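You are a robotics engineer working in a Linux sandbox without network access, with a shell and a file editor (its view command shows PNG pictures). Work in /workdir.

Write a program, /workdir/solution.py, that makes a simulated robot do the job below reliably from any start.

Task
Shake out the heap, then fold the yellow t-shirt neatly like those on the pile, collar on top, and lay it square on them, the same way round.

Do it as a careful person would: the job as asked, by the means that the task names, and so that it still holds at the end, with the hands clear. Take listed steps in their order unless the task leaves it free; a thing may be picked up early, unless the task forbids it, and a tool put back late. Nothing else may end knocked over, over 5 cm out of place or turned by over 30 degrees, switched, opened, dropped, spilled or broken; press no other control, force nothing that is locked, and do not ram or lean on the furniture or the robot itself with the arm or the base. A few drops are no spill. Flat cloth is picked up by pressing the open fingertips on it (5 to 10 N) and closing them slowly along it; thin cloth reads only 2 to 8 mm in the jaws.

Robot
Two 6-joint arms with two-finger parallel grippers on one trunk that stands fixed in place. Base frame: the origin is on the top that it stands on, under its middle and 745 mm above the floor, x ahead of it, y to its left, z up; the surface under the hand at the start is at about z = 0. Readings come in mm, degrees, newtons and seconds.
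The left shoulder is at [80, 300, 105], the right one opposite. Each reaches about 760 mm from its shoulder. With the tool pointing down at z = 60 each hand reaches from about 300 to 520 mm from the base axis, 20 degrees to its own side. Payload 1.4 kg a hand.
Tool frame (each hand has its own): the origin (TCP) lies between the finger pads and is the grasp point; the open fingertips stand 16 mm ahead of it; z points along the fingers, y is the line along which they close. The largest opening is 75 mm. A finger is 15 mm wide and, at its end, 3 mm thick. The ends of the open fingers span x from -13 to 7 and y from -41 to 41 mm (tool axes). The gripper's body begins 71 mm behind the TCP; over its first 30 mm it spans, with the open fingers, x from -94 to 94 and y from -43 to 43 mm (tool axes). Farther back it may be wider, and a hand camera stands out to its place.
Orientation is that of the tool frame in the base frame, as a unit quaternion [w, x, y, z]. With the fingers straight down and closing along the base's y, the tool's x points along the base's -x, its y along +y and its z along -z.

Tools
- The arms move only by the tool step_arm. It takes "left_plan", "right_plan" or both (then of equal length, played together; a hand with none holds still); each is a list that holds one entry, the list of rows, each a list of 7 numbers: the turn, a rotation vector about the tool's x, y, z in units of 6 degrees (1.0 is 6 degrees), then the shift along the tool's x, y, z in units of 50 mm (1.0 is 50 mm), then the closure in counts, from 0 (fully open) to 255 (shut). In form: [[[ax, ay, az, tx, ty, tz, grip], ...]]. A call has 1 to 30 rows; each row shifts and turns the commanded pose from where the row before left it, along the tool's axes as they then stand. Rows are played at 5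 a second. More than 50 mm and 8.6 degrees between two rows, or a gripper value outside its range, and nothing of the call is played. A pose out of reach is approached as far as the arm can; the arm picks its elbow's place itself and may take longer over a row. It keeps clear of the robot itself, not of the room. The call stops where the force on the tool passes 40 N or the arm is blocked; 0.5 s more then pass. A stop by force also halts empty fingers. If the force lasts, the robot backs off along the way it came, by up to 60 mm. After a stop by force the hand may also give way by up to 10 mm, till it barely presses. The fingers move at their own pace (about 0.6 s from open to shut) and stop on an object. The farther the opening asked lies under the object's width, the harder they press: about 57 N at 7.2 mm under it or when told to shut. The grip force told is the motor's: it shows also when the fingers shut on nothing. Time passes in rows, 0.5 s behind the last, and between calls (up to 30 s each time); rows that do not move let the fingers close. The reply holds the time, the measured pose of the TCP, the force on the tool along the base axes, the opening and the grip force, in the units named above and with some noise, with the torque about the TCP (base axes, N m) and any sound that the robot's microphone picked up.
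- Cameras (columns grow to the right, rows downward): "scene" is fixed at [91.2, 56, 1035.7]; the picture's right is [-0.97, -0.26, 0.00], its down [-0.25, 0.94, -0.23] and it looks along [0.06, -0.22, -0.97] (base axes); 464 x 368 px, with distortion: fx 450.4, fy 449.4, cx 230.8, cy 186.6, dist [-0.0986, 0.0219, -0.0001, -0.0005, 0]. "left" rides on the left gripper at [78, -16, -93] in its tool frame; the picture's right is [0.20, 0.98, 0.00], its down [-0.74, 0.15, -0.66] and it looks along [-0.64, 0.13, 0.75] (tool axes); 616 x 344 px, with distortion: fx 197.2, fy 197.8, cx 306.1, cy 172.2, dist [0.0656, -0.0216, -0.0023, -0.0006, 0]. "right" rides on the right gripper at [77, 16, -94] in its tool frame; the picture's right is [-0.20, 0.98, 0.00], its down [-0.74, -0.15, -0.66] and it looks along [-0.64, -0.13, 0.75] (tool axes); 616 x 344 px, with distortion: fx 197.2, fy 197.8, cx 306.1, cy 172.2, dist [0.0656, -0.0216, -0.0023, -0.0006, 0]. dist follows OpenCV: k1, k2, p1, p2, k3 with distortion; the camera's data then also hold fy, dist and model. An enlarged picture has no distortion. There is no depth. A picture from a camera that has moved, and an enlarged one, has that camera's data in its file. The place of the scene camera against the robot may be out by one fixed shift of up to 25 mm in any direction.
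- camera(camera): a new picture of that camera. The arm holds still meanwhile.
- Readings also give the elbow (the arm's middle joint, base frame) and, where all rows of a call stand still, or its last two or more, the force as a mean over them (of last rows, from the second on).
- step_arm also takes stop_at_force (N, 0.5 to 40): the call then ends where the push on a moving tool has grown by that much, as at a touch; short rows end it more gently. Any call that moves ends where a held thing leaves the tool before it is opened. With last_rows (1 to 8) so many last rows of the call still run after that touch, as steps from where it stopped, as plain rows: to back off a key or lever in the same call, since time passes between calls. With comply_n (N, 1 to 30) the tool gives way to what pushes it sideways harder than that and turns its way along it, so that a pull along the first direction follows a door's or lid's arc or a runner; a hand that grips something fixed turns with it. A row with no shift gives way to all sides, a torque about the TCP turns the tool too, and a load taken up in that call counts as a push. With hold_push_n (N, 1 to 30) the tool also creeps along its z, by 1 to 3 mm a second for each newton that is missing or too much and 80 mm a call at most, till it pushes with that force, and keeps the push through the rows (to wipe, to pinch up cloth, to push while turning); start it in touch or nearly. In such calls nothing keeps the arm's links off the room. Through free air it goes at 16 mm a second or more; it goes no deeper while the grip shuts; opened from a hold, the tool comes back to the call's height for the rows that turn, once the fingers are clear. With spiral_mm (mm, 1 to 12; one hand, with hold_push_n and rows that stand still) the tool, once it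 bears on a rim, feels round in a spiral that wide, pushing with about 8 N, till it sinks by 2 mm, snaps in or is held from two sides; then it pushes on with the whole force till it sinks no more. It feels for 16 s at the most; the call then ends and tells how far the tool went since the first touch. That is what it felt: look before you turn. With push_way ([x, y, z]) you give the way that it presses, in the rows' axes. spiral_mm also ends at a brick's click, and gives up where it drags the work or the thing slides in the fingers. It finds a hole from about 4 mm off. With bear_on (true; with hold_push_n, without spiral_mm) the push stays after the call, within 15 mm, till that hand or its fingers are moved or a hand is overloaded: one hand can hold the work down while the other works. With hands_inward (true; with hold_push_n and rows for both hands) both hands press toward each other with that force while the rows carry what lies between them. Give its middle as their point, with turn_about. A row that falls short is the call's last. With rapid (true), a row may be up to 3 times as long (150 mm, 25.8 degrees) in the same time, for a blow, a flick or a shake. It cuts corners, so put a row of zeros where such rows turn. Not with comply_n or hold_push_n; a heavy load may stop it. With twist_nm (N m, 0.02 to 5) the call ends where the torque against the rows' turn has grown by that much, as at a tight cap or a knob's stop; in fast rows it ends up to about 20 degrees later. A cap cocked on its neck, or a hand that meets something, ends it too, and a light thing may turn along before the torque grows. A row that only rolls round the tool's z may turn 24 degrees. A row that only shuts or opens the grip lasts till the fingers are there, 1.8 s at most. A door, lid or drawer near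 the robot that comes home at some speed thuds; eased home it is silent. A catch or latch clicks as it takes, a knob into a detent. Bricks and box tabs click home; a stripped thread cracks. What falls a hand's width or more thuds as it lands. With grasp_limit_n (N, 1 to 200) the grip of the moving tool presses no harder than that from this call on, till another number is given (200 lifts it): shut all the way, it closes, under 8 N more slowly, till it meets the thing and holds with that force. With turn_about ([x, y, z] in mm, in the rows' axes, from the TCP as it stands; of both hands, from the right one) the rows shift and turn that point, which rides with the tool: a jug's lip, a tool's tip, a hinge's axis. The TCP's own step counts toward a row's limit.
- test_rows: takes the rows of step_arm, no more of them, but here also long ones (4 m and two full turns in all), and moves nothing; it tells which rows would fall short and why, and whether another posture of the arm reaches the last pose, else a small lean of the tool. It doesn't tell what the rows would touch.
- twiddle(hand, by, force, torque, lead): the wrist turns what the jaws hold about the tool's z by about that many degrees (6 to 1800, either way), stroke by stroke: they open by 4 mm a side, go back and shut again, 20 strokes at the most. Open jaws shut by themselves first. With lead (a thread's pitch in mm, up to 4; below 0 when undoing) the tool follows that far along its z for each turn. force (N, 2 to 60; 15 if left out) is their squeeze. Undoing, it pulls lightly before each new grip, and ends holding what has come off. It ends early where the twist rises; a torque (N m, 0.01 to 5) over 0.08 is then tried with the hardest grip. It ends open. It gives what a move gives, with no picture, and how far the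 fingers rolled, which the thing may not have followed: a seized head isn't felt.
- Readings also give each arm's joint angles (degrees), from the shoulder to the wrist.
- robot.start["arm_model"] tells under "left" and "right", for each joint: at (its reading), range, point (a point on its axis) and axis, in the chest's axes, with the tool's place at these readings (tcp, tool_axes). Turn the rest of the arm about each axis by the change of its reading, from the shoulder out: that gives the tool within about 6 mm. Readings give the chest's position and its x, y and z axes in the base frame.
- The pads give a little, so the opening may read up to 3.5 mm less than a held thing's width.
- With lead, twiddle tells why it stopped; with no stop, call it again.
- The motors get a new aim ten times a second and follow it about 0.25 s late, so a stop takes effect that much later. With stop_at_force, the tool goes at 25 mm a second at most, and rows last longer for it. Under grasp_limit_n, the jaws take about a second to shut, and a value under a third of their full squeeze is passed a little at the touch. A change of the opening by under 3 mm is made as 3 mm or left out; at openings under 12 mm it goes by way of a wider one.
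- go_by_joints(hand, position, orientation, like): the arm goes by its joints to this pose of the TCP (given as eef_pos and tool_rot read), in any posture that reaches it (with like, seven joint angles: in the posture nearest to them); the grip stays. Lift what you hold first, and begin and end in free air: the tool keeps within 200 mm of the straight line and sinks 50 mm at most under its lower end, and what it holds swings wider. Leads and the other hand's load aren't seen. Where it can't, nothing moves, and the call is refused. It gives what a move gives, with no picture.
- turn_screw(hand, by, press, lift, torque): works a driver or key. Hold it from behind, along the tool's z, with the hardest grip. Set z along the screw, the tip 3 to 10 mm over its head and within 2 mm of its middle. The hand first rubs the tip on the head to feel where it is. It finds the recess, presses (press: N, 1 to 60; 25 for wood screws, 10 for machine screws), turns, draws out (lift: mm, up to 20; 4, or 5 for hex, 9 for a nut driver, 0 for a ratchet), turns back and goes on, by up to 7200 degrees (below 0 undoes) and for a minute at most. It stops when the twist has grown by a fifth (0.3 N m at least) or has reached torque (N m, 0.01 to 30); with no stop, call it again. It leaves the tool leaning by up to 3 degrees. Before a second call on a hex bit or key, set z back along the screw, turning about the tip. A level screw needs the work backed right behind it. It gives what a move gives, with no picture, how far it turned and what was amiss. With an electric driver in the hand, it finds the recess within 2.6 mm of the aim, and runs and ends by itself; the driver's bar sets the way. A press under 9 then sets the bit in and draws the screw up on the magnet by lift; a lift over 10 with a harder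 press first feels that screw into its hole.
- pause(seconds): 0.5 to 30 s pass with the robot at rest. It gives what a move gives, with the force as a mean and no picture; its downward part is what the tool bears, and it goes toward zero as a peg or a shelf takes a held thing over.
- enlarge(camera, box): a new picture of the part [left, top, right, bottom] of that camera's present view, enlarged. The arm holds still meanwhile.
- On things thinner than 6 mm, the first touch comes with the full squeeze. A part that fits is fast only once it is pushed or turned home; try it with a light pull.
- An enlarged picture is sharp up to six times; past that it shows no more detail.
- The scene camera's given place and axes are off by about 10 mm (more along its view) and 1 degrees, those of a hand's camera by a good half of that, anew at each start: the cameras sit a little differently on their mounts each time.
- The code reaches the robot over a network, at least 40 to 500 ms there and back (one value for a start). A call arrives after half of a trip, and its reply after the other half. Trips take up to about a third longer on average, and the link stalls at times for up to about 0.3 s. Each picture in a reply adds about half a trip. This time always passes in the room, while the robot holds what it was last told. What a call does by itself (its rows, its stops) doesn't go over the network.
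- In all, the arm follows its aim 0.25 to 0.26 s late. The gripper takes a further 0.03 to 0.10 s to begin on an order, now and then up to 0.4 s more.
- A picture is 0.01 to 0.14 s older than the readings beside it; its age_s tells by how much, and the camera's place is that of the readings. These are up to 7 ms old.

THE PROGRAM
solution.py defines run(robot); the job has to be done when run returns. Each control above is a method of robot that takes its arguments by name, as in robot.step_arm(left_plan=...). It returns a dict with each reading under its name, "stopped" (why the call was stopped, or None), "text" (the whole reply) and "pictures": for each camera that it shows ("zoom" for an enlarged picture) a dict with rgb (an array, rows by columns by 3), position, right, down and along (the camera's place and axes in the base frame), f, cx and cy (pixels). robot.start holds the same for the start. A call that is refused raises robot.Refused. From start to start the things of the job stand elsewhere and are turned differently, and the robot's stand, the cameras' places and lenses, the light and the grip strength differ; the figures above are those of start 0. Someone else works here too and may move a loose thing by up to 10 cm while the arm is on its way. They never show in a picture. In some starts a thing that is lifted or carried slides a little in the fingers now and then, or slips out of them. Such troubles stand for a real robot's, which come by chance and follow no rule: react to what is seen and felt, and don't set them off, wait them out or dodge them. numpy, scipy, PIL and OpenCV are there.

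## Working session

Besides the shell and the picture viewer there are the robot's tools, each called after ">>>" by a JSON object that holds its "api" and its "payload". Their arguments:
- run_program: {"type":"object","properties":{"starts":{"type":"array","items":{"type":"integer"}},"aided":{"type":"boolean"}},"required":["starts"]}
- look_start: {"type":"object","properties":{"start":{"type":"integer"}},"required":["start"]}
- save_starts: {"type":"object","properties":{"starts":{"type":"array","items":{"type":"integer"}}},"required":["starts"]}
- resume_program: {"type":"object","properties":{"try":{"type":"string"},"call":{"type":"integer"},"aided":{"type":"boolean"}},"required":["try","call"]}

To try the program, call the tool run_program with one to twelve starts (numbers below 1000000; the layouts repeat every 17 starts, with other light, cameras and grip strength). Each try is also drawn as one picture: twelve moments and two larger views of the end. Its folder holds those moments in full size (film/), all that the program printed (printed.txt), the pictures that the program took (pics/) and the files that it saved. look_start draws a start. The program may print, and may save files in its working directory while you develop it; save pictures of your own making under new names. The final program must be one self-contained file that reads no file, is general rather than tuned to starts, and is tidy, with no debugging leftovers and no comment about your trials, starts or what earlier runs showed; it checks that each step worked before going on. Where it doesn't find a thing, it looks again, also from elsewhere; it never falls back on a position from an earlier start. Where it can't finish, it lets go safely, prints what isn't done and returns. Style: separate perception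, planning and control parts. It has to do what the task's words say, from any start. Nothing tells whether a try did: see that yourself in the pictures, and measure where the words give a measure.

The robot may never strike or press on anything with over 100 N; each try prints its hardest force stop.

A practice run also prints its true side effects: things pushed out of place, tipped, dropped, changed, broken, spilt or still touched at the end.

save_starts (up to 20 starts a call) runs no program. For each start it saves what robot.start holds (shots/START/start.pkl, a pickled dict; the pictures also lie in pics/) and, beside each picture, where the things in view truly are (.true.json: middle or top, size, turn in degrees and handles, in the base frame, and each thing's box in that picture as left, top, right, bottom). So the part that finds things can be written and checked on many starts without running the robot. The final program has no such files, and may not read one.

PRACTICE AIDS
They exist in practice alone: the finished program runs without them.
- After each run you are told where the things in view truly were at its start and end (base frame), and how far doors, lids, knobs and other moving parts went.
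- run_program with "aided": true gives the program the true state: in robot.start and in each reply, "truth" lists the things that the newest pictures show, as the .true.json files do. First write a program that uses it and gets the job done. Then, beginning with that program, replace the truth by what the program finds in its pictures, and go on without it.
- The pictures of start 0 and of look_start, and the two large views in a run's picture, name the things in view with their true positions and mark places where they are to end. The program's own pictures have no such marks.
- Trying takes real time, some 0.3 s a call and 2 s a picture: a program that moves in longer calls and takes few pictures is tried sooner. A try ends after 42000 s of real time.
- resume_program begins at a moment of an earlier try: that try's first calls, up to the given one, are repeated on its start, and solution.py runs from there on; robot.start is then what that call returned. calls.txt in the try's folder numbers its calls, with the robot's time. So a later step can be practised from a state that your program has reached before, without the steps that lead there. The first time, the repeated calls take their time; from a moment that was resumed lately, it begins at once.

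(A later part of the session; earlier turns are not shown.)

```bash
cd /workdir; sed -n 1,330p src/i_plans.py
```

```text
from c_reach import *
from g_shirt import *
# =============================================================================
# Planning: grips, and the courses along which the cloth is carried
# =============================================================================
# A move is (grip, course); a course lists the fingertips' x, y and z and how far the cloth has been turned.

CORNER_INSET, OVERHANG, STROKE_ROOM, RELEASE_LEAN, TAUT, HEADWAY = 21.0, 15.0, 25.0, 45.0, 23.0, 35.0
# Ways to hold the folded shirt, best first: the hands' span, and how far the hand may turn on the side that was folded first
# and on the other. A hand that pinches aslant shifts the two halves against each other.
HOLDS = ((128, 9, 9), (128, 9, 18), (135, 9, 9), (120, 9, 9), (120, 9, 18), (135, 9, 18), (128, 9, 27), (128, 18, 18), (135, 18, 18),
         (135, 27, 27), (150, 45, 45))
# Row by row as the fingers shut, the shares that are left of a grip's opening, sweep and roll.
CLOSING = np.array([(1, 1, 1), (0.85, 0.6, 0.4), (0.62, 0.35, 0.2), (0.4, 0.15, 0.05), (0.18, 0.03, 0), (0, 0.01, 0), (0, 0, 0)])
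ARC = np.array([(0.08, 0.3), (0.3, 0.62), (0.5, 0.7), (0.7, 0.6), (0.92, 0.22), (1.0, 0.0)])


class Bite(NamedTuple):
    """How far in an edge is gripped, how far the hand dips for it, and the least that its layers read in the jaws."""
    depth: float
    dip: float
    gap: float


HEM, FLANK, PACKET = Bite(26, 1.5, 1.7), Bite(22, 2.0, 1.3), Bite(37, 8.5, 4.5)
DOUBLE_HEM, DOUBLE_FLANK = Bite(34, 6.0, 2.9), Bite(30, 4.5, 2.9)


class Grip:
    """A pinch whose fingertips come down on both sides of `point` and meet there."""
    sweep, dip, roll, skid, gap = 0.0, 0.0, 0.0, 0.0, EMPTY_GAP

    def __init__(self, point, outward, opening=42.0, slack=(-45, 45), z=0.0):
        self.point, self.outward, self.opening, self.slack, self.z = np.asarray(point, float), unit(outward), opening, slack, z

    def spins(self, hand):
        heading = bearing(self.point - foot(hand))
        return [heading + wrap(bearing(self.outward) + quarter - heading) for quarter in (90, -90)]

    def sense(self, spin):
        return np.sign(direction(spin + 90) @ self.outward)

    def choices(self, cell, hand, spin):
        sense = self.sense(spin)
        return cell.choices(hand, at_height(self.point, self.z), spin, self.slack, [-sense * (self.dip + self.roll)],
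                            stroke=(sense * self.sweep, sense * self.roll))

    def widening(self, closed):
        """How much farther the fingers must open to pass the edge when the pinch ends in this pose."""
        return obliquity(closed[3] - bearing(self.outward) - 90) if self.sweep else 1.0

    def width(self, closed):
        return min(self.opening * self.widening(closed), OPEN)

    def closing(self, closed, more_dip=0.0):
        """The poses from where the open fingers come down to where they are shut."""
        sense, sweep = self.sense(closed[3]), self.sweep * self.widening(closed)
        cants = (self.dip + more_dip + self.roll * (1 - CLOSING[:, 2:])) / self.widening(closed)
        poses = stroked(np.tile(closed, (len(CLOSING), 1)), sense * sweep * CLOSING[:, 1:2], sense * (self.dip + self.roll - cants))
        poses[:, :2] -= self.skid * (closed[4:] @ direction(closed[3])) * direction(closed[3])
        return poses + sweep * np.radians(cants[0]) * CLOSING[:, :1] * UP


class Scoop(Grip):
    """A grip that takes all layers at an edge: one finger holds them down, the other sweeps in along the table.

    The hand dips towards the sweeping finger, and rolls farther that way as friction bends the wrist back.
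    """
    roll, run_up = 6.0, 11.0

    def __init__(self, edge, outward, bite, slack=(-36, 36)):
        super().__init__(edge - bite.depth * unit(outward), outward, bite.depth + self.run_up, slack)
        self.sweep, self.dip, self.gap = self.opening / 2, bite.dip, bite.gap


class SlantScoop(Scoop):
    """A scoop that meets its edge aslant, and so must allow for the mm that the fingertips skid for each degree of tilt."""
    run_up, skid = 17.0, 0.25


def by_hand(grips):
    return dict(zip(SIDE, sorted(grips, key=lambda grip: -grip.point[1])))


def tip_grips(cloth, skirt, askew):
    """Pairs of grips at the tips of the outline, the likeliest to be the cuffs first.

    On a heap those are the outermost sharp tips, other than the collar, which juts out most boldly. A shirt that was held
    `askew`, by a cuff and the opposite corner of the hem, lies with its other cuff farthest ahead.
    """
    tips = cloth.tips(45)
    if len(tips) < 2:
        raise Setback("the shirt shows no tips to hold it by")
    sharp = np.array([point for point, _, _ in tips[:max(sum(share < 0.345 for _, _, share in tips), 2)]])
    doubt = 40 * (np.linalg.norm(sharp - (cloth.tips(70) or tips)[0][0], axis=1) < 70)
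    wanted = sharp[[(sharp[:, 1] - doubt).argmax(), (sharp[:, 1] + doubt).argmin()]]
    if skirt:
        wanted = skirt.place(CUFF * [[1, 1], [1, -1]])
    elif askew:
        far = max((point for point, _, _ in tips), key=lambda point: point[0])
        wanted = [far, max(wanted, key=lambda point: np.linalg.norm(point - far))]
    pairs = [pair for pair in itertools.combinations(tips, 2) if np.linalg.norm(pair[0][0] - pair[1][0]) > 120]
    pairs.sort(key=lambda pair: cdist(wanted, [pair[0][0], pair[1][0]]).min(1).sum())
    return [by_hand(Grip(point - 11 * outward, outward) for point, outward, _ in pair) for pair in pairs[:5]]


def corner_grip(cloth, frame, side, slack):
    """A grip at a corner of the hem; `slack` is how far the hand may turn towards and away from the flank."""
    corner, down, aside = frame.place([0, side * HALF_WIDTH]), frame.way([-1, 0]), frame.way([0, side])
    near = [tip for tip, _, _ in cloth.tips(25) if np.linalg.norm(tip - corner) < 28]
    corner = near[0] if near else cloth.edge(corner, unit(down + aside))
    flank = cloth.edge(corner - 22 * down, aside, 3.0)
    return Scoop(cloth.edge(flank - 12 * aside, down, 3.0), down, HEM, side * np.array(slack))


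def hem_grips(cloth, frame, slack):
    return dict(zip(SIDE, (corner_grip(cloth, frame, side, slack) for side in ((1, -1) if abs(frame.heading) < 120 else (-1, 1)))))


def flank_grips(cloth, frame, side):
    """Grips at both ends of a flank: at the hem and under the sleeve."""
    outward = frame.way([0, side])
    edge = cloth.edge(frame.place([225, side * HALF_WIDTH]), outward, 4.0, 30.0)
    return corner_grip(cloth, frame, side, (45, -45)), Scoop(edge, outward, HEM, (-45, 45))


def fold_line_grips(cloth, frame, side, inset):
    """Grips at the hem and at the shoulder, on the line along which that side is folded."""
    up = frame.way([1, 0])
    hem = cloth.edge(frame.place([0, side * (HEM_FOLD - 7)]), -up, 3.0)
    shoulder = cloth.edge(frame.place([407, side * (SIDE_FOLD - 4)]), up, 3.0)
    return Scoop(hem, -up, HEM._replace(depth=21)), Grip(shoulder - inset * up, frame.way([-0.35, side]))


def fold_edge_grips(cloth, frame, side, slack):
    """Grips at both ends of a side's fold; the hands may turn by `slack`."""
    outward, hem = frame.way([0, side]), frame.local(cloth.edge(frame.place([0, side * (HEM_FOLD - 20)]), frame.way([-1, 0])))[0]
    edges = [cloth.edge(frame.place([u, side * fold_line(u)]), outward, 5.0, 30.0) for u in (hem + 13, 380)]
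    return by_hand(Scoop(edge, outward, DOUBLE_FLANK, (-slack, slack)) for edge in edges)


def crosswise(frame):
    return abs(frame.heading) > 45


def fold_over(grip, target, z):
    """The move that carries a grip over the line halfway to its target."""
    share, rise = ARC.T[:, :, None]
    way = target - grip.point
    return grip, np.hstack([grip.point + share * way, rise * np.linalg.norm(way) / 2 + grip.z + share * (z - grip.z), 0 * share])


def side_fold(cloth, frame, side):
    """The moves that fold in what lies beyond one side's fold line, at the sleeve and nearest to the hem."""
    (u, v), outward, moves = (frame.local(cloth.outline) * [1, side]).T, frame.way([0, side]), []
    beyond = v - fold_line(u)
    for upper in (True, False):
        zone = u > CROSS_FOLD + 15 if upper else u < CROSS_FOLD - 45
        overhang = beyond[zone].max(initial=0)
        if overhang > OVERHANG + 5 * (not upper):
            tip = u[zone & (beyond > overhang - min(40, 0.4 * overhang))]
            at = min((tip.min() + tip.max()) / 2, np.inf if upper else tip.min() + 22)
            edge = cloth.edge(frame.place([at, side * (fold_line(at) + overhang)]), outward)
            grip = Scoop(edge, outward, FLANK._replace(depth=np.clip(0.35 * overhang, FLANK.depth, 27)))
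            held = frame.local(grip.point)
            wider, ahead = (((-7, 0), (-4, 15)) if crosswise(frame) else ((0, 0), (6, -13)))[upper]
            line = min(fold_line(at) + wider, side * held[1] - 14)
            moves.append(fold_over(grip, frame.place([held[0] + ahead, 2 * side * line - held[1]]), 13.0))
    return moves


def flanks(cloth, frame, u):
    """The v of both edges of a shirt whose sides are folded in."""
    edges = frame.local([cloth.edge(frame.place([u, side * fold_line(u)]), frame.way([0, side])) for side in (1, -1)])
    return np.clip(abs(edges[:, 1]), fold_line(u) - 8, fold_line(u) + 14) * [1, -1]


def end_grip(frame, edge, bite, slack):
    """A grip on one side of the folded shirt's lower end; the hand may turn by `slack` to make room for the other."""
    return Scoop(edge, frame.way([-1, 0]), bite, np.sign(frame.local(edge)[1]) * np.array([27, -slack]))


def flank_grip(cloth, frame, side):
    """A grip near the hem that sweeps in aslant over the folded flank; on the robot's side the hand leans, and needs more depth."""
    outward = frame.way([0, side])
    u, inset, depth = (19, 11, 36) if outward[0] < -0.7 else (22, 0, DOUBLE_FLANK.depth)
    edge = cloth.edge(frame.place([u, side * HEM_FOLD]), outward, 4.0, 30.0) - inset * outward
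    return SlantScoop(edge, frame.way([-1, side]), DOUBLE_FLANK._replace(depth=depth), side * np.array([9, -18]))


def cross_folds(cloth, frame, first):
    """Pairs of moves that lay the hem over to the shoulders and draw it taut, the best for the shirt's heading first.

    They aim towards the side that was folded `first`, since the hem springs towards the other one, whose flap lies loose.
    """
    edges = flanks(cloth, frame, 35.0)
    places = edges - [CORNER_INSET, -CORNER_INSET]
    at_hem = [end_grip(frame, cloth.edge(frame.place([0, v]), frame.way([-1, 0])), DOUBLE_HEM, 63) for v in places]
    options = [(at_hem, 425.0, 6.0), ([flank_grip(cloth, frame, side) for side in (1, -1)], 412.0, 13.0)]
    options[1] = options[1][:2] + (V.get('aside', 13.0),)  # DEV
    for grips, hem, aside in options[::-1 if crosswise(frame) else 1]:
        held = frame.local([grip.point for grip in grips])
        yield [fold_over(grip, frame.place([hem - u, v - edges.mean() + 4 * side + first * aside]), 17.0)
               for grip, (u, v), side in zip(grips, held, (1, -1))]


def stacking(cloth, frame, first, pile, hold):
    """The moves that lift the folded shirt by its fold and lay it on the pile, its other face up."""
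    span, *slacks = hold
    middle = flanks(cloth, frame, CROSS_FOLD + 45).mean()
    places = first * (span / 2 * np.array([1, -1]) + (2 if crosswise(frame) else -2))
    fold = frame.local([cloth.edge(frame.place([CROSS_FOLD, middle + v]), frame.way([-1, 0])) for v in places])[:, 0].mean()
    held, turn = fold + PACKET.depth, wrap(pile.heading + 180 - frame.heading)
    drop, end = LENGTH - held, held + (CROSS_FOLD - fold) / 2 - 9
    lift = [(*frame.place([held + ahead, middle]), z, 0) for ahead, z in ((8, 35), (55, 125), (80, PILE_TOP + drop + HEADWAY))]
    lay = [(*pile.place([end + ahead, 0]), PILE_TOP + z, turn)
           for ahead, z in ((drop + 30, drop + HEADWAY), (drop + 26, drop - 38), (0.63 * drop, 0.52 * drop), (50, 50), (0, 18))]
    course = np.vstack([lift, np.linspace(lift[-1], lay[0], 5)[1:-1], lay])
    spreads = np.r_[1.0, np.full(len(course) - 1, 1 + TAUT / span)]
    aside = np.pad(spreads * direction(frame.heading + course[:, 3] + 90), ((0, 2), (0, 0))).T
    return [(end_grip(frame, frame.place([fold, middle + v]), PACKET, slack), course + v * aside) for v, slack in zip(places, slacks)]


def sequence(*stages):
    return {hand: [stage[hand] for stage in stages] for hand in stages[0]}


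def pinches(cell, now, grips):
    """For each way round of the hands, the poses in which they can make their grips, as (cost, poses), cheapest first."""
    ways = [[(hand, grip.choices(cell, hand, spin)) for spin in grip.spins(hand)] for hand, grip in grips.items()]
    return [cell.matches(dict(choices), now) for choices in itertools.product(*ways)]


def approach(cell, now, poses, height=135.0):
    """Legs that bring the hands to a little above these poses."""
    for rise in (60, 40):
        up = cell.rows({**now, **poses}, {hand: [p + rise * UP] for hand, p in poses.items()}, (), 80, 20)
        legs = up and cell.route(now, {hand: up[hand][-1] for hand in poses}, height)
        if legs:
            return legs
    raise NoWay(f"no clear path for the {' and '.join(poses)} hand")


def along_course(hand, closed, end, course):
    """Poses along a course, changing evenly from the one at the pinch to the one at its end."""
    travel = np.cumsum(np.linalg.norm(np.diff(np.vstack([closed[:3], course[:, :3]]), axis=0), axis=1))
    total, poses = course[-1, 3], []
    for (*point, turn), share in zip(course[:-1], travel / travel[-1]):
        heading = bearing(point[:2] - foot(hand))
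        spin = (1 - share) * (closed[3] + turn) + share * (end[3] + turn - total)
        lean = (1 - share) * turned(closed[4:], turn) + share * turned(end[4:], turn - total)
        poses.append([*point, np.clip(spin, heading - 104, heading + 104), *lean])
    return np.vstack([on_tips(poses), end])


def leaving(held, way, opening, climb):
    """The poses of a hand that has opened towards one side, has stroked on that way, climbing, and has risen."""
    closing = tool_axes(held)[:, 1]
    ahead = np.r_[np.sign(closing[:2] @ way) * closing[:2], np.zeros(4)]
    return held + opening * (np.c_[[0.5, 0.96, 1.08]] * ahead + abs(closing[2]) / 2 * UP) + np.c_[[1 + climb / 2, 1.5 + climb, 46]] * UP


def releasing(cell, now, ways, gently):
    """How far each hand opens, the paths on which they do, and the paths of the stroke and the rise, if there is room for them."""
    choices = itertools.product((38 if gently else 48, 34, 20, 8), repeat=len(ways))
    for choice in sorted(choices, key=lambda choice: -sum(choice) - min(choice)):
        openings = dict(zip(ways, choice))
        keys = {hand: leaving(now[hand], way, openings[hand], 10.0 * gently) for hand, way in ways.items()}
        opened = {hand: np.linspace(now[hand], poses[0], 4) for hand, poses in keys.items()}
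        paths = cell.worst_strain(now, opened) < 1.3 and cell.rows(
            {**now, **{hand: poses[0] for hand, poses in keys.items()}}, {hand: poses[1:] for hand, poses in keys.items()}, (), 22.0, 20.0)
        if paths:
            return openings, opened, {hand: kept_up(path, max(openings[hand], 30)) for hand, path in paths.items()}
    return openings, opened, None


def kept_up(path, opening):
    """The path, raised where leaning would bring one of the open fingertips lower than they start."""
    lowest = tips_of(path)[:, 2] - opening / 2 * abs(tool_axes(path)[:, 2, 1])
    return path + np.maximum(lowest[0] - lowest, 0)[:, None] * UP


def corrected(path, grip, course, held):
    """A path that ends where the cloth belongs which is really held, rather than the grip's point."""
    miss, way = np.clip(held - grip.point, -11, 11), unit(course[0, :2] - grip.point)
    shift = np.linspace(miss, turned(miss - 2 * (miss @ way) * way, course[-1, 3]), len(path))
    return path + np.pad(shift, ((0, 0), (0, 4)))


def landings(cell, hand, grip, closed, course):
    """The choices of poses in which to let go at the end of a course: the mirror image of the pinch is best."""
    *tip, turn = course[-1]
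    back = unit(grip.point - course[0, :2])
    sense, skew = grip.sense(closed[3]), round(2 * wrap(closed[3] - bearing(back) - 90, 180))
    lean = closed[4:] + (RELEASE_LEAN - closed[4:] @ back) * back
    return cell.choices(hand, np.array(tip), closed[3] + turn - skew, (min(skew, 0) - 27, max(skew, 0) + 27),
                        sense * np.array([48, 34, 18, 0, -18, -36]), turned(lean, turn), (-sense * STROKE_ROOM, 0.0))


def carries(cell, now, moves, pace):
    """Ways to make one move, or two at once, best first, as (grips, poses at the pinch, paths, courses) by hand."""
    options = []
    for hands in itertools.permutations(SIDE, len(moves)):
        grips, courses = (dict(zip(hands, part)) for part in zip(*moves))
        for found in pinches(cell, now, grips):
            for cost, closed in found[:21:20]:
                choices = {hand: landings(cell, hand, grips[hand], closed[hand], courses[hand]) for hand in hands}
                options += [(cost + more, grips, courses, closed, end) for more, end in cell.matches(choices, now)[:1]]
    for cost, grips, courses, closed, end in sorted(options, key=lambda option: option[0])[:4]:
        keys = {hand: along_course(hand, closed[hand], end[hand], courses[hand]) for hand in grips}
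        paths = cell.rows({**now, **closed}, keys, [-1], pace, 15)
        cell.last_cost = cost  # DEV
        if paths:
            yield grips, closed, paths, courses


# =============================================================================
# Planning: holding the shirt up and laying it out
# =============================================================================

HANG_TOPS = ((565.0, 455.0), (600.0, 428.0))
LAY_SHIFTS = ((0, 0), (15, 0), (15, 15), (30, 15), (50, 25), (80, 35))


class Lay(NamedTuple):
    """How cloth that hangs `length` from the hands is laid out; y and slant count towards the pile's side."""
    length: float
    x: float
    y: float
    stroke: float
```

```bash
cd /workdir; sed -n 330,620p src/i_plans.py
```

```text
    stroke: float
    slant: float = 0.0
    shakes: int = 0
    sweep: float = 50.0
    pace: float = 55.0
    widest: float = 0.0


BY_CUFFS = Lay(280, 220, 20, stroke=120, shakes=2, pace=70, widest=490)
BY_HEM = Lay(400, 175, 0, stroke=170, slant=5.0)
BY_FLANK = Lay(330, 200, 10, stroke=170)
BY_FOLD_LINE = Lay(222, 243, -12, stroke=150, slant=-3.0, sweep=180)
BY_FOLD = Lay(200, 248, -10, stroke=170, slant=-3.0, sweep=190)


def holding(hand, xy, z, spin, under_shelf):
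    """A pose for holding cloth: the higher and farther out it is, the more the tool leans."""
    heading, radius = bearing(xy - foot(hand)), np.linalg.norm(xy - foot(hand))
    lean = np.interp(z, [0, 140, 330, 460], [np.interp(radius, [160, 280, 520, 650], [-12, 16, 16, 45]), 45, 85, 100])
    if under_shelf:
        heading = np.interp(z, [200, 400], [heading, SIDE[hand] * np.interp(xy[1] * SIDE[hand], [-50, 120], [-15, 20])])
    roll = np.interp(z, [100, 350], [100, 70 if under_shelf else 103])
    return on_tips([*xy, z, heading + np.clip(spin - heading, -roll, roll), *(lean * direction(heading))])


class Hang:
    """Both hands holding the cloth, their fingertips `span` apart; `top` is the x and z to which they raise it."""

    def __init__(self, cell, span, spins, top):
        self.cell, self.span, self.spins, self.top = cell, span, spins, top

    def pair(self, middle, z, turn=0.0):
        return {hand: holding(hand, middle + side * self.span / 2 * direction(90 + turn), z, self.spins[hand] + turn,
                              side != self.cell.open_side) for hand, side in SIDE.items()}

    def aside(self, widest=0.0):
        """The y of the hands' middle that keeps them from under the shelf."""
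        return self.cell.open_side * max(widest / 2 - 118, self.span / 2 - 110)

    def aloft(self, x, z, widest=0.0):
        return self.pair([x, self.aside(widest)], z)

    def laying(self, now, lay):
        """Paths that shake the cloth, lower its edge to the table, and lay it out by drawing the hands back."""
        side, (far, high) = self.cell.open_side, self.top
        shakes = [self.aloft(far + 10, z) for z in (high - 85, high + 5) * lay.shakes]
        for shaking, (more, inward) in itertools.product((shakes, []) if shakes else ([],), LAY_SHIFTS):
            x, stages = lay.x + more, []
            for ahead, z in ((620, np.clip(lay.length + 35, 400, high)), (620, lay.length + 14), (620 - lay.sweep, lay.length - 18),
                             (min(x + 200, 770 - lay.sweep - 0.85 * lay.length), 158), (x + 55, 42), (x, 4)):
                y = lay.y - inward + (ahead - x) * np.tan(np.radians(lay.slant))
                y = max(y, side * self.aside()) if z > 295 else y
                stages.append(self.pair([ahead, side * y], z, side * lay.slant))
            paths = self.cell.rows(now, sequence(*shaking, *stages), (), [120] * len(shaking) + [25, 40, 35] + [lay.pace] * 3, 24)
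            if paths:
                return paths
        raise Setback("no way to lay the shirt down")


def draping(cell, now, hands):
    """Paths that lower hanging cloth over the middle of the table; a single hand draws it out towards its own side."""
    ways = [[(x, None, z), (380, None, 60)] for x, z in ((480, 255), (410, 145))] + [[(430, None, 120)]]
    if len(hands) == 1:
        ways = [[(400, 60, top), (360, -110, top), (340, 120, 130), (340, 250, 6)] for top in (300, 220, 150)] + ways
    for way in ways:
        keys = {hand: [holding(hand, np.array([x, now[hand][1] if y is None else y * SIDE[hand]]), z, now[hand][3],
                               SIDE[hand] != cell.open_side) for x, y, z in way] for hand in hands}
        paths = cell.rows(now, keys, (), 60, 20)
        if paths:
            return paths
    raise NoWay("no way to lay the shirt down")


def lifts(cell, now, grips, widest):
    """Ways to hold the cloth up by two grips, best first, as (grips, poses at the pinch, paths, hang)."""
    between = grips["left"].point - grips["right"].point
    middle, turn = grips["left"].point - between / 2, wrap(90 - bearing(between))
    options = []
    for found in pinches(cell, now, grips):
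        ranked = []
        for cost, closed in found:
            spins = {hand: np.clip(closed[hand][3] + turn, -35 * side - 85, -35 * side + 85) for hand, side in SIDE.items()}
            ranked.append((cost + sum(((spins[hand] - closed[hand][3] - turn) / 60)**2 for hand in SIDE), closed, spins))
        options += sorted(ranked, key=lambda option: option[0])[:25:8]
    for _, closed, spins in sorted(options, key=lambda option: option[0])[:8]:
        raised = {hand: p + 55 * UP for hand, p in closed.items()}
        for top, (x, z) in itertools.product(HANG_TOPS, ((480, 255), (410, 145))):
            hang = Hang(cell, max(np.linalg.norm(between) + (-15 if widest else 10), 180), spins, top)
            places = np.linspace([*middle, 55, -turn], [x, middle[1] / 2, z, -turn / 3], 2 + int(abs(turn) / 40))[1:]
            stages = [hang.pair(place[:2], *place[2:]) for place in places]
            paths = cell.rows(closed, sequence(raised, *stages, hang.aloft(535, 330), hang.aloft(*top, widest)), (), 85, 22)
            if paths:
                yield grips, closed, paths, hang


# =============================================================================
# Planning: poses for looking and for being seen
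# =============================================================================

PILE_RADIUS = 150.0


def park_pose(hand):
    return pose([450.0, 310.0 * SIDE[hand]], 120.0, 0.0, 68.0)


def showing_pose(cell, hand, tip, lean_bearing, camera, other):
    """A pose that shows the fingertips to the camera past the gripper's body, or None."""
    heading = bearing(tip[:2] - foot(hand))
    grid = np.array([(heading + spin, heading + way, size) for spin in range(-90, 91, 30) for way in range(-160, 161, 20)
                     for size in range(30, 81, 8)])
    poses = on_tips(np.c_[np.tile(tip, (len(grid), 1)), grid[:, 0], (grid[:, 2] * direction(grid[:, 1])).T])
    sight = np.einsum("nij,i->nj", tool_axes(poses), unit(camera - tip))
    clear = np.degrees(np.arccos(-sight[:, 2])) > np.where(sight[:, 0] < -0.2, 62, 50)
    lowest = (cell.obstacle(hand, poses)[0][:, 3:8, 2] - BALL_RADII[3:8]).min(1)
    fine = clear & (lowest > tip[2] + 25) & (cell.strain(hand, poses, other) < 0.5)
    fine &= cell.strain(hand, poses - 65 * UP, other) < 0.5
    cost = grid[:, 2] / 20 + abs(grid[:, 1] - heading - lean_bearing) / 50 + abs(grid[:, 0] - heading) / 120
    return poses[fine][cost[fine].argmin()] if fine.any() else None


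def camera_angles(cell, hand, poses, points):
    """For each pose, the lines from the hand's camera to the points, and how far down and aside they lie in its view."""
    sights = points - cell.obstacle(hand, poses)[0][:, None, CAMERA_BALL]
    x, y, z = np.moveaxis(sights @ tool_axes(poses), -1, 0)
    return sights, np.degrees(np.arctan2(0.2 * SIDE[hand] * y - x, z)), np.degrees(np.arctan2(abs(y), np.hypot(x, z)))


def viewing_poses(cell, hand, point, radius, other):
    """Poses in which the hand's camera has a circle in view beyond the fingertips, the steepest view first."""
    heading = bearing(point - foot(hand))
    grid = np.reshape(np.meshgrid(range(-150, 101, 50), range(-150, 151, 50), (170, 230, 290, 350), range(-90, 91, 45),
                                  range(0, 61, 15), range(-30, 31, 15)), (6, -1)).T
    poses = np.c_[point + turned(grid[:, :2], heading), grid[:, 2], heading + grid[:, 3], turned(grid[:, 4:], heading)]
    poses = poses[cell.strain(hand, poses, other) < 0.2]
    sights, down, aside = camera_angles(cell, hand, poses, at_height(point + radius * direction(np.arange(0, 360, 45)).T, PILE_TOP))
    beyond = np.maximum.reduce([2 * (2 - down), down - 42, aside - 44, 0 * down]).max(1)
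    middle = sights.mean(1)
    return poses[np.argsort(np.hypot(*middle[:, :2].T) / -middle[:, 2] + beyond / 8)][:30:3]


def survey_poses(cell, hand, now, points, outward, count):
    """A tour of poses, as unlike as can be, from which the hand's camera looks down on a corner of the shirt's edge."""
    poses = np.random.default_rng(0).uniform([130, -220, 80, -105, -45, -45], [570, 360, 190, 105, 45, 45], (8000, 6))
    poses[:, 1] *= SIDE[hand]
    poses[:, 3] += np.degrees(np.arctan2(*(poses[:, :2] - foot(hand)).T[::-1]))
    poses = poses[cell.strain(hand, poses, cell.obstacle(OTHER[hand], now[OTHER[hand]])) == 0]
    sights, down, aside = camera_angles(cell, hand, poses, points)
    shown = (down > 2) & (down < np.where(aside > 28, 75, 35)) & (aside < 52)
    shown &= np.linalg.norm(sights, axis=-1) < -2.2 * sights[..., 2]
    worth = np.linalg.eigvalsh(np.einsum("np,pi,pj->nij", shown, outward[:, :2], outward[:, :2])) @ [1.0, 0.1]
    poses = poses[np.argsort(-worth)[:np.clip((worth > 12).sum(), 60, 300)]]
    angles = joint_angles(hand, poses[:, :3], tool_axes(poses))[0]
    apart, chosen, tour = cdist(angles, angles), [0], [0]
    while len(chosen) < count:
        chosen.append(apart[chosen].min(0).argmax())
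    while len(tour) < count:
        tour.append(min(set(chosen) - set(tour), key=apart[tour[-1]].item))
    return poses[tour]


# =============================================================================
# Planning: sliding the pile
# =============================================================================

BOARD, GYRATION = np.array([270.0, 220.0]), 115.0
STAND_OFF, PUSH_CANTS, PUSH_LENGTH, PUSH_LAG = 35.0, (24.0, 17.0, 10.0), 190.0, 8.0


def pile_places(cloth, frame, pile):
    """Places beside the folded shirt to which the pile could be slid, best first; it is turned to spare the hands some turning."""
    side = np.sign(pile.place(FOLDED_MIDDLE)[1] - cloth.centre[1])
    square = pile.heading - wrap(pile.heading, 180)
    heading = pile.heading + np.clip(square + np.clip(wrap(frame.heading + 180 - square) / 4 - 4, -20, 20) - pile.heading, -24, 24)
    corners = FOLDED_MIDDLE + BOARD / 2 * [[1, 1], [1, -1], [-1, 1], [-1, -1]]
    for turn, ahead, room in itertools.product((0, 15, -15), (0, 30, -30), (15, 50)):
        x = 390 + 25 * direction(heading)[0] + ahead
        breadth = abs(Frame([x, 0], heading + turn, FOLDED_MIDDLE).place(corners)[:, 1]).max()
        yield Frame([x, side * ((cloth.outline[:, 1] * side).max() + breadth + room)], heading + turn, FOLDED_MIDDLE)


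def clearing(cloth, pile, side):
    """Moves to choose from that draw a shirt off the pile, which stands on that side; none if it lies clear of the board."""
    points = np.argwhere(cloth.inside[::15, ::15] > 14) * 15 + MAP_ORIGIN
    beyond = (abs(pile.local(points) - FOLDED_MIDDLE) - BOARD / 2).max(1)
    if not (beyond < 10).any():
        return []
    on_top = sorted(points[beyond < -45], key=lambda point: -side * point[1])[:24:6]
    beside = points[beyond > 45][np.argsort(beyond[beyond > 45])][:24:6]
    grips = [Grip(point, (0, side), slack=(-90, 90), z=z) for part, z in ((on_top, PILE_TOP + 6), (beside, 0.0)) for point in part]
    y = np.clip(pile.place(FOLDED_MIDDLE)[1] - side * 400, -220, 220)
    return [[fold_over(grip, np.array([340, y]), 40.0)] for grip in grips]


def slide_corner(start, goal):
    """Where the pile's middle turns on its way round the front of the arm's foot."""
    ends = [frame.place(FOLDED_MIDDLE) for frame in (start, goal)]
    outer = max(ends, key=lambda point: abs(point[1]))
    return np.array([np.clip(290.0, outer[0], max(ends[0][0], ends[1][0])), outer[1]])


def gliding(cell, hand, tips, spins, cants):
    """Poses that take the fingertips through these points, one pose a row, in the easiest of several ways.

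    Each way has its own list of spins, one for each point, and its own cant.
    """
    options = []
    for way, cant in zip(spins, cants):
        found = [cell.choices(hand, tip, spin, cants=[cant]) for tip, spin in zip(tips, way)]
        if all(len(poses) for poses, _ in found):
            options.append((sum(costs[0] for _, costs in found), np.array([poses[0, 0] for poses, _ in found])))
    if not options:
        raise NoWay("no way to slide the pile")
    keys = min(options, key=lambda option: option[0])[1]
    rows = np.r_[0, np.cumsum(spacing({hand: keys}, 15.0, 5.0) + 1e-6)]
    ticks = np.r_[0.0, 0.08, 0.16, 0.28, 0.5, np.linspace(min(1, rows[-1]), rows[-1], 1 + int(rows[-1]))]
    return resample(keys, np.interp(ticks, rows, range(len(keys))))


def dragging(cell, hand, start, goal):
    """Poses that press on the pile's middle and take it from one frame to another."""
    first, corner, last = start.place(FOLDED_MIDDLE), slide_corner(start, goal), goal.place(FOLDED_MIDDLE)
    travel = np.r_[0, np.cumsum(np.linalg.norm(np.diff([first, corner, last], axis=0), axis=1) + 1e-6)]
    shares = np.linspace(0, 1, 2 + int(travel[-1] / 45))
    points = resample(np.array([first, corner, last]), np.interp(shares * travel[-1], travel, range(3)))
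    spins = bearing(points.mean(0) - foot(hand)) + np.c_[-60:61:30] + (shares - 0.5) * wrap(goal.heading - start.heading)
    return gliding(cell, hand, at_height(points, PILE_TOP), spins, np.zeros(5))


def heading_after(heading, lever, shift):
    """The board's heading once a fingertip at that lever from its middle has pushed it by `shift`."""
    for _ in range(12):
        heading += np.degrees(turned(lever, heading + 90) @ shift / 12 / (GYRATION**2 + lever @ lever))
    return heading


def passes_foot(start, goal):
    """Whether the board keeps off the plate of the arm's foot on the straight way between two frames."""
    first, last = start.place(FOLDED_MIDDLE), goal.place(FOLDED_MIDDLE)
    corners = [(96.0, y * np.sign(last[1])) for y in (200, 300, 400)]
    frames = [Frame(first + share * (last - first), start.heading + share * wrap(goal.heading - start.heading))
              for share in np.linspace(0, 0.9, 19)]
    room = [(abs(frame.local(corners)) - BOARD / 2).max(1).min() for frame in frames]
    return min(room) > min(22, room[0] - 2)


def waypoint(pile, home):
    """The frame to which the pile is pushed next: its home, or a place ahead of that on the way round the arm's foot.

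    On that way the board is turned so that the edge which is pushed faces where it goes. The aim is a little short of
    home, since the hands cannot push the board back from far ahead.
    """
    here, there = pile.place(FOLDED_MIDDLE), home.place(FOLDED_MIDDLE)
    if abs(here[1]) > abs(there[1]) - 40 or passes_foot(pile, home):
        return Frame(there - [8, 0], home.heading, FOLDED_MIDDLE)
    places = there + np.c_[30:260:10] * [1, 0]
    goals = [Frame(place, home.heading + np.clip(wrap(bearing(place - here) - 90 - home.heading, 180), -17, 17), FOLDED_MIDDLE)
             for place in places]
    return next((goal for goal in goals if passes_foot(pile, goal)), goals[-1])


def push_strokes(pile, target):
    """Pushes on the board's edge towards a frame, best first, as the fingertips' points and headings, and the frame reached."""
    way = pile.local(target.place(FOLDED_MIDDLE)) - FOLDED_MIDDLE
    nearest = 90 * round(bearing(way) / 90)
    for side, slant in itertools.product((nearest, nearest + 90 * np.sign(bearing(way) - nearest)), (25, 10)):
        inward, course = direction(side), direction(np.clip(bearing(way), side - slant, side + slant))
        length = way @ course / max(np.ceil(way @ course / PUSH_LENGTH), 1)
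        if unit(way) @ course < 0.65:
            continue
        middle, turn = pile.place(FOLDED_MIDDLE + length * course), np.clip(wrap(target.heading - pile.heading), -length / 9, length / 9)
        goal, edge = Frame(middle, pile.heading + turn, FOLDED_MIDDLE), abs(BOARD @ direction(side + 90)) / 2 - 32
        contacts = FOLDED_MIDDLE - inward * BOARD / 2 + np.c_[-edge:edge:5] * direction(side + 90)
        ends = [heading_after(pile.heading, contact - FOLDED_MIDDLE, goal.place(contact) - pile.place(contact)) for contact in contacts]
        errors = abs(np.array(ends) - goal.heading)
        for k in np.argsort(errors)[:(errors < errors.min() + 14).sum():3]:
            end = Frame(middle, ends[k], FOLDED_MIDDLE)
            stroke = np.linspace(pile.place(contacts[k]), end.place(contacts[k] + PUSH_LAG * inward), 4)
            yield (np.vstack([pile.place(contacts[k] - STAND_OFF * inward), stroke]),
                   side + np.r_[pile.heading, np.linspace(pile.heading, end.heading, 4)], end)


def pushing(cell, hands, strokes):
    """The first push that a hand can make with its fingertips ahead of its body, as (hand, poses, direction, frame reached)."""
    for (points, headings, end), cant, hand in itertools.product(strokes, PUSH_CANTS, hands):
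        arm = bearing(points.mean(0) - foot(hand))
        spins = [headings - headings[2] + arm + wrap(headings[2] + quarter - arm) for quarter in (-90, 90)]
        with contextlib.suppress(NoWay):
            return hand, gliding(cell, hand, at_height(points, 0.0), spins, (cant, -cant)), direction(headings[-1]), end
    raise NoWay("no way to push the pile")
```

```bash
cd /workdir; cat tmp/pushtest.py; cat src/e_arms.py
```

```text
MODE={}
def push_test(self, hand, path, way):
    arms=self.arms; R=self.station.robot; height=lambda: tips_of(arms.measured(hand))[2]
    self.hover({hand: path[0] + 70 * UP}, {hand: SHUT}, 190.0)
    self.press({hand: path[0]}, TABLE_PRESS + 2)
    z0=min(height(),2.0); log=[(round(tips_of(arms.now[hand])[2]-z0,1),round(height()-z0,1),*arms.force(hand).round())]
    def rec(): log.append((round(tips_of(arms.now[hand])[2]-z0,1),round(height()-z0,1),round(-arms.force(hand)[:2]@way),round(arms.force(hand)[2])))
    stop=''
    try:
        if MODE['kind']=='skim':
            level=z0+MODE['skim']; shift=level-tips_of(arms.now[hand])[2]
            marks=[0,*range(6,len(path)-2,3),len(path)-1]
            for a,b in zip(marks,marks[1:]):
                part=path[a:b+1]
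                arms.play({hand: part-part[0]+arms.now[hand]+np.minimum(np.arange(len(part)),1)[:,None]*shift*UP}); rec()
                shift=np.clip(0.8*(level-height()),-3,3)
        else:
            for a in range(0,len(path)-1,5):
                part=path[a:a+6]
                arms.play({hand: part-part[0]+arms.now[hand]},hold_push_n=MODE['n'],push_way=(tool_axes(arms.now[hand]).T@[0,0,-1.]).tolist()); rec()
    except Bumped: stop='BUMP'
    R.note('stroke',MODE['name'],hand,'z0',round(z0,1),stop,[tuple(float(v) for v in l) for l in log], 'lag',(tips_of(path[-1])-tips_of(arms.measured(hand)))[:2], path[-1])
    arms.play({hand: arms.now[hand] + np.c_[[0, 15, 35, 45]] * np.r_[-way, 0.4, 0, 0, 0]})
    self.station.rise([hand], 100.0)
    arms.settle(hand)
Handler.push=push_test
MODES=[dict(name='A',kind='skim',skim=2.5,cants=(17.,24.,10.)),dict(name='B',kind='hold',n=2.0,cants=(17.,24.,10.)),dict(name='C',kind='skim',skim=2.5,cants=(24.,17.,10.))]
def run_job(robot):
    J=Job(robot); robot.job(J); J.prepare(); J.home=J.pile; g=J.cell.open_side
    for k in range(3):
        MODE.clear(); MODE.update(MODES[(k+start_no())%3]); globals()['PUSH_CANTS']=MODE['cants']
        goal=Frame([414,310],np.clip(15,J.home.heading-24,J.home.heading+24),FOLDED_MIDDLE) if g>0 else Frame([375,-330],J.home.heading+np.clip(wrap(182-J.home.heading),-24,24),FOLDED_MIDDLE)
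        try:
            J.slide_pile(goal); robot.note('MODE',MODE['name']); J.return_pile()
        except Setback as e: robot.note('Setback',e)
        except robot.Refused as e: robot.note('REFUSED',e); J.station.rise([J.pile_hand],100.)
from c_reach import *
# =============================================================================
# Control: the arms
# =============================================================================


class Arms:
    """Keeps the commanded poses of both hands and plays planned paths."""

    def __init__(self, robot):
        self.robot = robot
        self.cell = Cell()
        self.reading = robot.start
        self.aim = {hand: self.read(hand) for hand in SIDE}
        self.now = {hand: self.true_pose(hand, self.aim[hand], 0.0) for hand in SIDE}
        self.opening = {hand: OPEN for hand in SIDE}
        self.way_back, self.adrift = {}, set(SIDE)

    def read(self, hand):
        """The TCP and the tool's axes as the motors tell them."""
        return (np.array(self.reading[hand + "_eef_pos"]),
                Rotation.from_quat(self.reading[hand + "_tool_rot"], scalar_first=True).as_matrix())

    def true_pose(self, hand, tool, near_spin):
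        return pose_from_axes(*offset_tool(hand, *tool, self.cell.offsets[hand]), near_spin)

    def measured(self, hand):
        return self.true_pose(hand, self.read(hand), self.now[hand][3])

    def set_offsets(self, offsets):
        self.cell.offsets = offsets
        self.now = {hand: self.true_pose(hand, self.aim[hand], self.now[hand][3]) for hand in SIDE}

    def gap(self, hand):
        return self.reading[hand + "_finger_gap"]

    def holds(self, hand):
        return self.opening[hand] == 0 and self.gap(hand) >= EMPTY_GAP

    def force(self, hand):
        return np.array(self.reading[hand + "_contact_force"])

    def move(self, keys, pace=70.0, firm=(), opening=None, turn_pace=20.0, **options):
        """Moves the hands through their key poses, `pace` mm a row."""
        paths = self.cell.rows(self.now, keys, firm, pace, turn_pace)
        if paths is None:
            raise NoWay(f"no clear path for the {' and '.join(keys)} hand")
        self.play(paths, opening, **options)

    def play(self, paths, opening=None, **options):
        """Plays paths that begin at the present poses; `opening` gives a hand one opening, or one a row."""
        count = len(next(iter(paths.values()))) - 1
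        gaps = {hand: np.broadcast_to((opening or {}).get(hand, self.opening[hand]), count) for hand in paths}
        done, restarts, holding = 0, 0, list(filter(self.holds, paths))
        while done < count:
            part = {hand: np.vstack([self.now[hand], path[done + 1:done + 25]]) for hand, path in paths.items()}
            played, trouble = self.send(part, {hand: gaps[hand][done:done + 24] for hand in paths}, options)
            done += played
            self.way_back = {hand: np.vstack([self.now[hand], path[max(done - 1, 0)::-1]]) for hand, path in paths.items()}
            if any(self.opening[hand] == 0 and not self.holds(hand) for hand in holding):
                raise Slipped("the shirt slipped from the fingers")
            if trouble and "left the tool" in trouble and restarts < 5:
                restarts += 1
            elif trouble and "stop_at_force" in options:
                return
            elif trouble and "out of reach" in trouble and restarts < 5:
                restarts, done = restarts + 1, done + 1
            elif trouble:
                if "blocked" in trouble:
                    self.send({hand: path[:3] for hand, path in self.way_back.items()},
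                              {hand: np.full(2, self.opening[hand]) for hand in paths}, {})
                raise (Bumped if "force" in trouble or "blocked" in trouble else Setback)(trouble)

    def send(self, paths, gaps, options):
        """One call of step_arm: gives the number of rows that were played in full, and what cut it short."""
        cuts = np.ceil(spacing(paths, 140.0, 18.0) * 0.8 + 1e-6)
        for path in paths.values():
            turns = Rotation.from_matrix(tool_axes(path))
            cuts = np.maximum.reduce([cuts, np.ceil(np.degrees((turns[:-1].inv() * turns[1:]).magnitude()) / 23.5),
                                      np.ceil(np.linalg.norm(np.diff(path[:, :3], axis=0), axis=1) / 140.0)])
        cuts = cuts[np.cumsum(cuts) <= 30]
        ticks = np.interp(np.arange(cuts.sum() + 1), np.r_[0, np.cumsum(cuts)], np.arange(len(cuts) + 1))
        rows, aims = {}, {}
        for hand, path in paths.items():
            path = resample(path, ticks)
            points, axes = offset_tool(hand, path[:, :3], tool_axes(path), -self.cell.offsets[hand])
            points[0], axes[0] = self.aim[hand]
            aims[hand], turns = list(zip(points, axes)), Rotation.from_matrix(axes)
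            rows[hand] = np.c_[(turns[:-1].inv() * turns[1:]).as_rotvec(degrees=True) / 6.0,
                               turns[:-1].inv().apply(np.diff(points, axis=0)) / 50.0,
                               np.round(255 * (1 - np.clip(gaps[hand][ticks[:-1].astype(int)] / OPEN, 0, 1)))]
        every = np.vstack(list(rows.values()))
        if np.linalg.norm(every[:, :3], axis=1).max() > 1.42 or np.linalg.norm(every[:, 3:6], axis=1).max() > 0.99:
            options = dict(options, rapid=True)
        self.reading = self.robot.step_arm(**{hand + "_plan": [part.tolist()] for hand, part in rows.items()}, **options)
        short = "; ".join(line for line in self.reading["text"].splitlines() if "out of reach" in line)
        trouble = self.reading["stopped"] or short
        row = re.search(r"row (\d+)", trouble)
        last = min(int(row.group(1)), len(ticks) - 1) if row else len(ticks) - 1
        played = int(ticks[last - bool(trouble)])
        for hand, path in paths.items():
            if self.reading["stopped"] or hand + " hand" in short:
                self.aim[hand], self.now[hand] = self.read(hand), self.measured(hand)
                self.adrift.add(hand)
            else:
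                self.aim[hand], self.now[hand] = aims[hand][last], resample(path, [ticks[last]])[0]
            self.opening[hand] = float(gaps[hand][min(played, len(cuts) - 1)])
        return played, trouble

    def follow(self, legs, opening):
        """Plays paths through free air, where an aim that is only roughly known can be put right."""
        for paths in legs:
            self.play(paths, opening)
        for hand in sorted(self.adrift.intersection(set().union(*legs))):
            self.settle(hand)

    def grip(self, opening, **options):
        self.play({hand: np.tile(self.now[hand], (2, 1)) for hand in opening}, opening, **options)

    def settle(self, hand):
        """Sets the robot's aim to the one kept here. Rows are relative, so the two part at a stop and while the hand pushes."""
        tcp, axes = self.aim[hand]
        try:
            self.reading = self.robot.go_by_joints(
                hand=hand, position=tcp.tolist(), orientation=Rotation.from_matrix(axes).as_quat(scalar_first=True).tolist(),
                like=self.reading[hand + "_joint angles"])
            self.adrift.discard(hand)
        except self.robot.Refused as refusal:
            self.robot.note('refused', refusal)  # DEV
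            self.aim[hand] = (self.read(hand)[0], axes)
            self.now[hand] = self.true_pose(hand, self.aim[hand], self.now[hand][3])
            self.adrift.add(hand)
```

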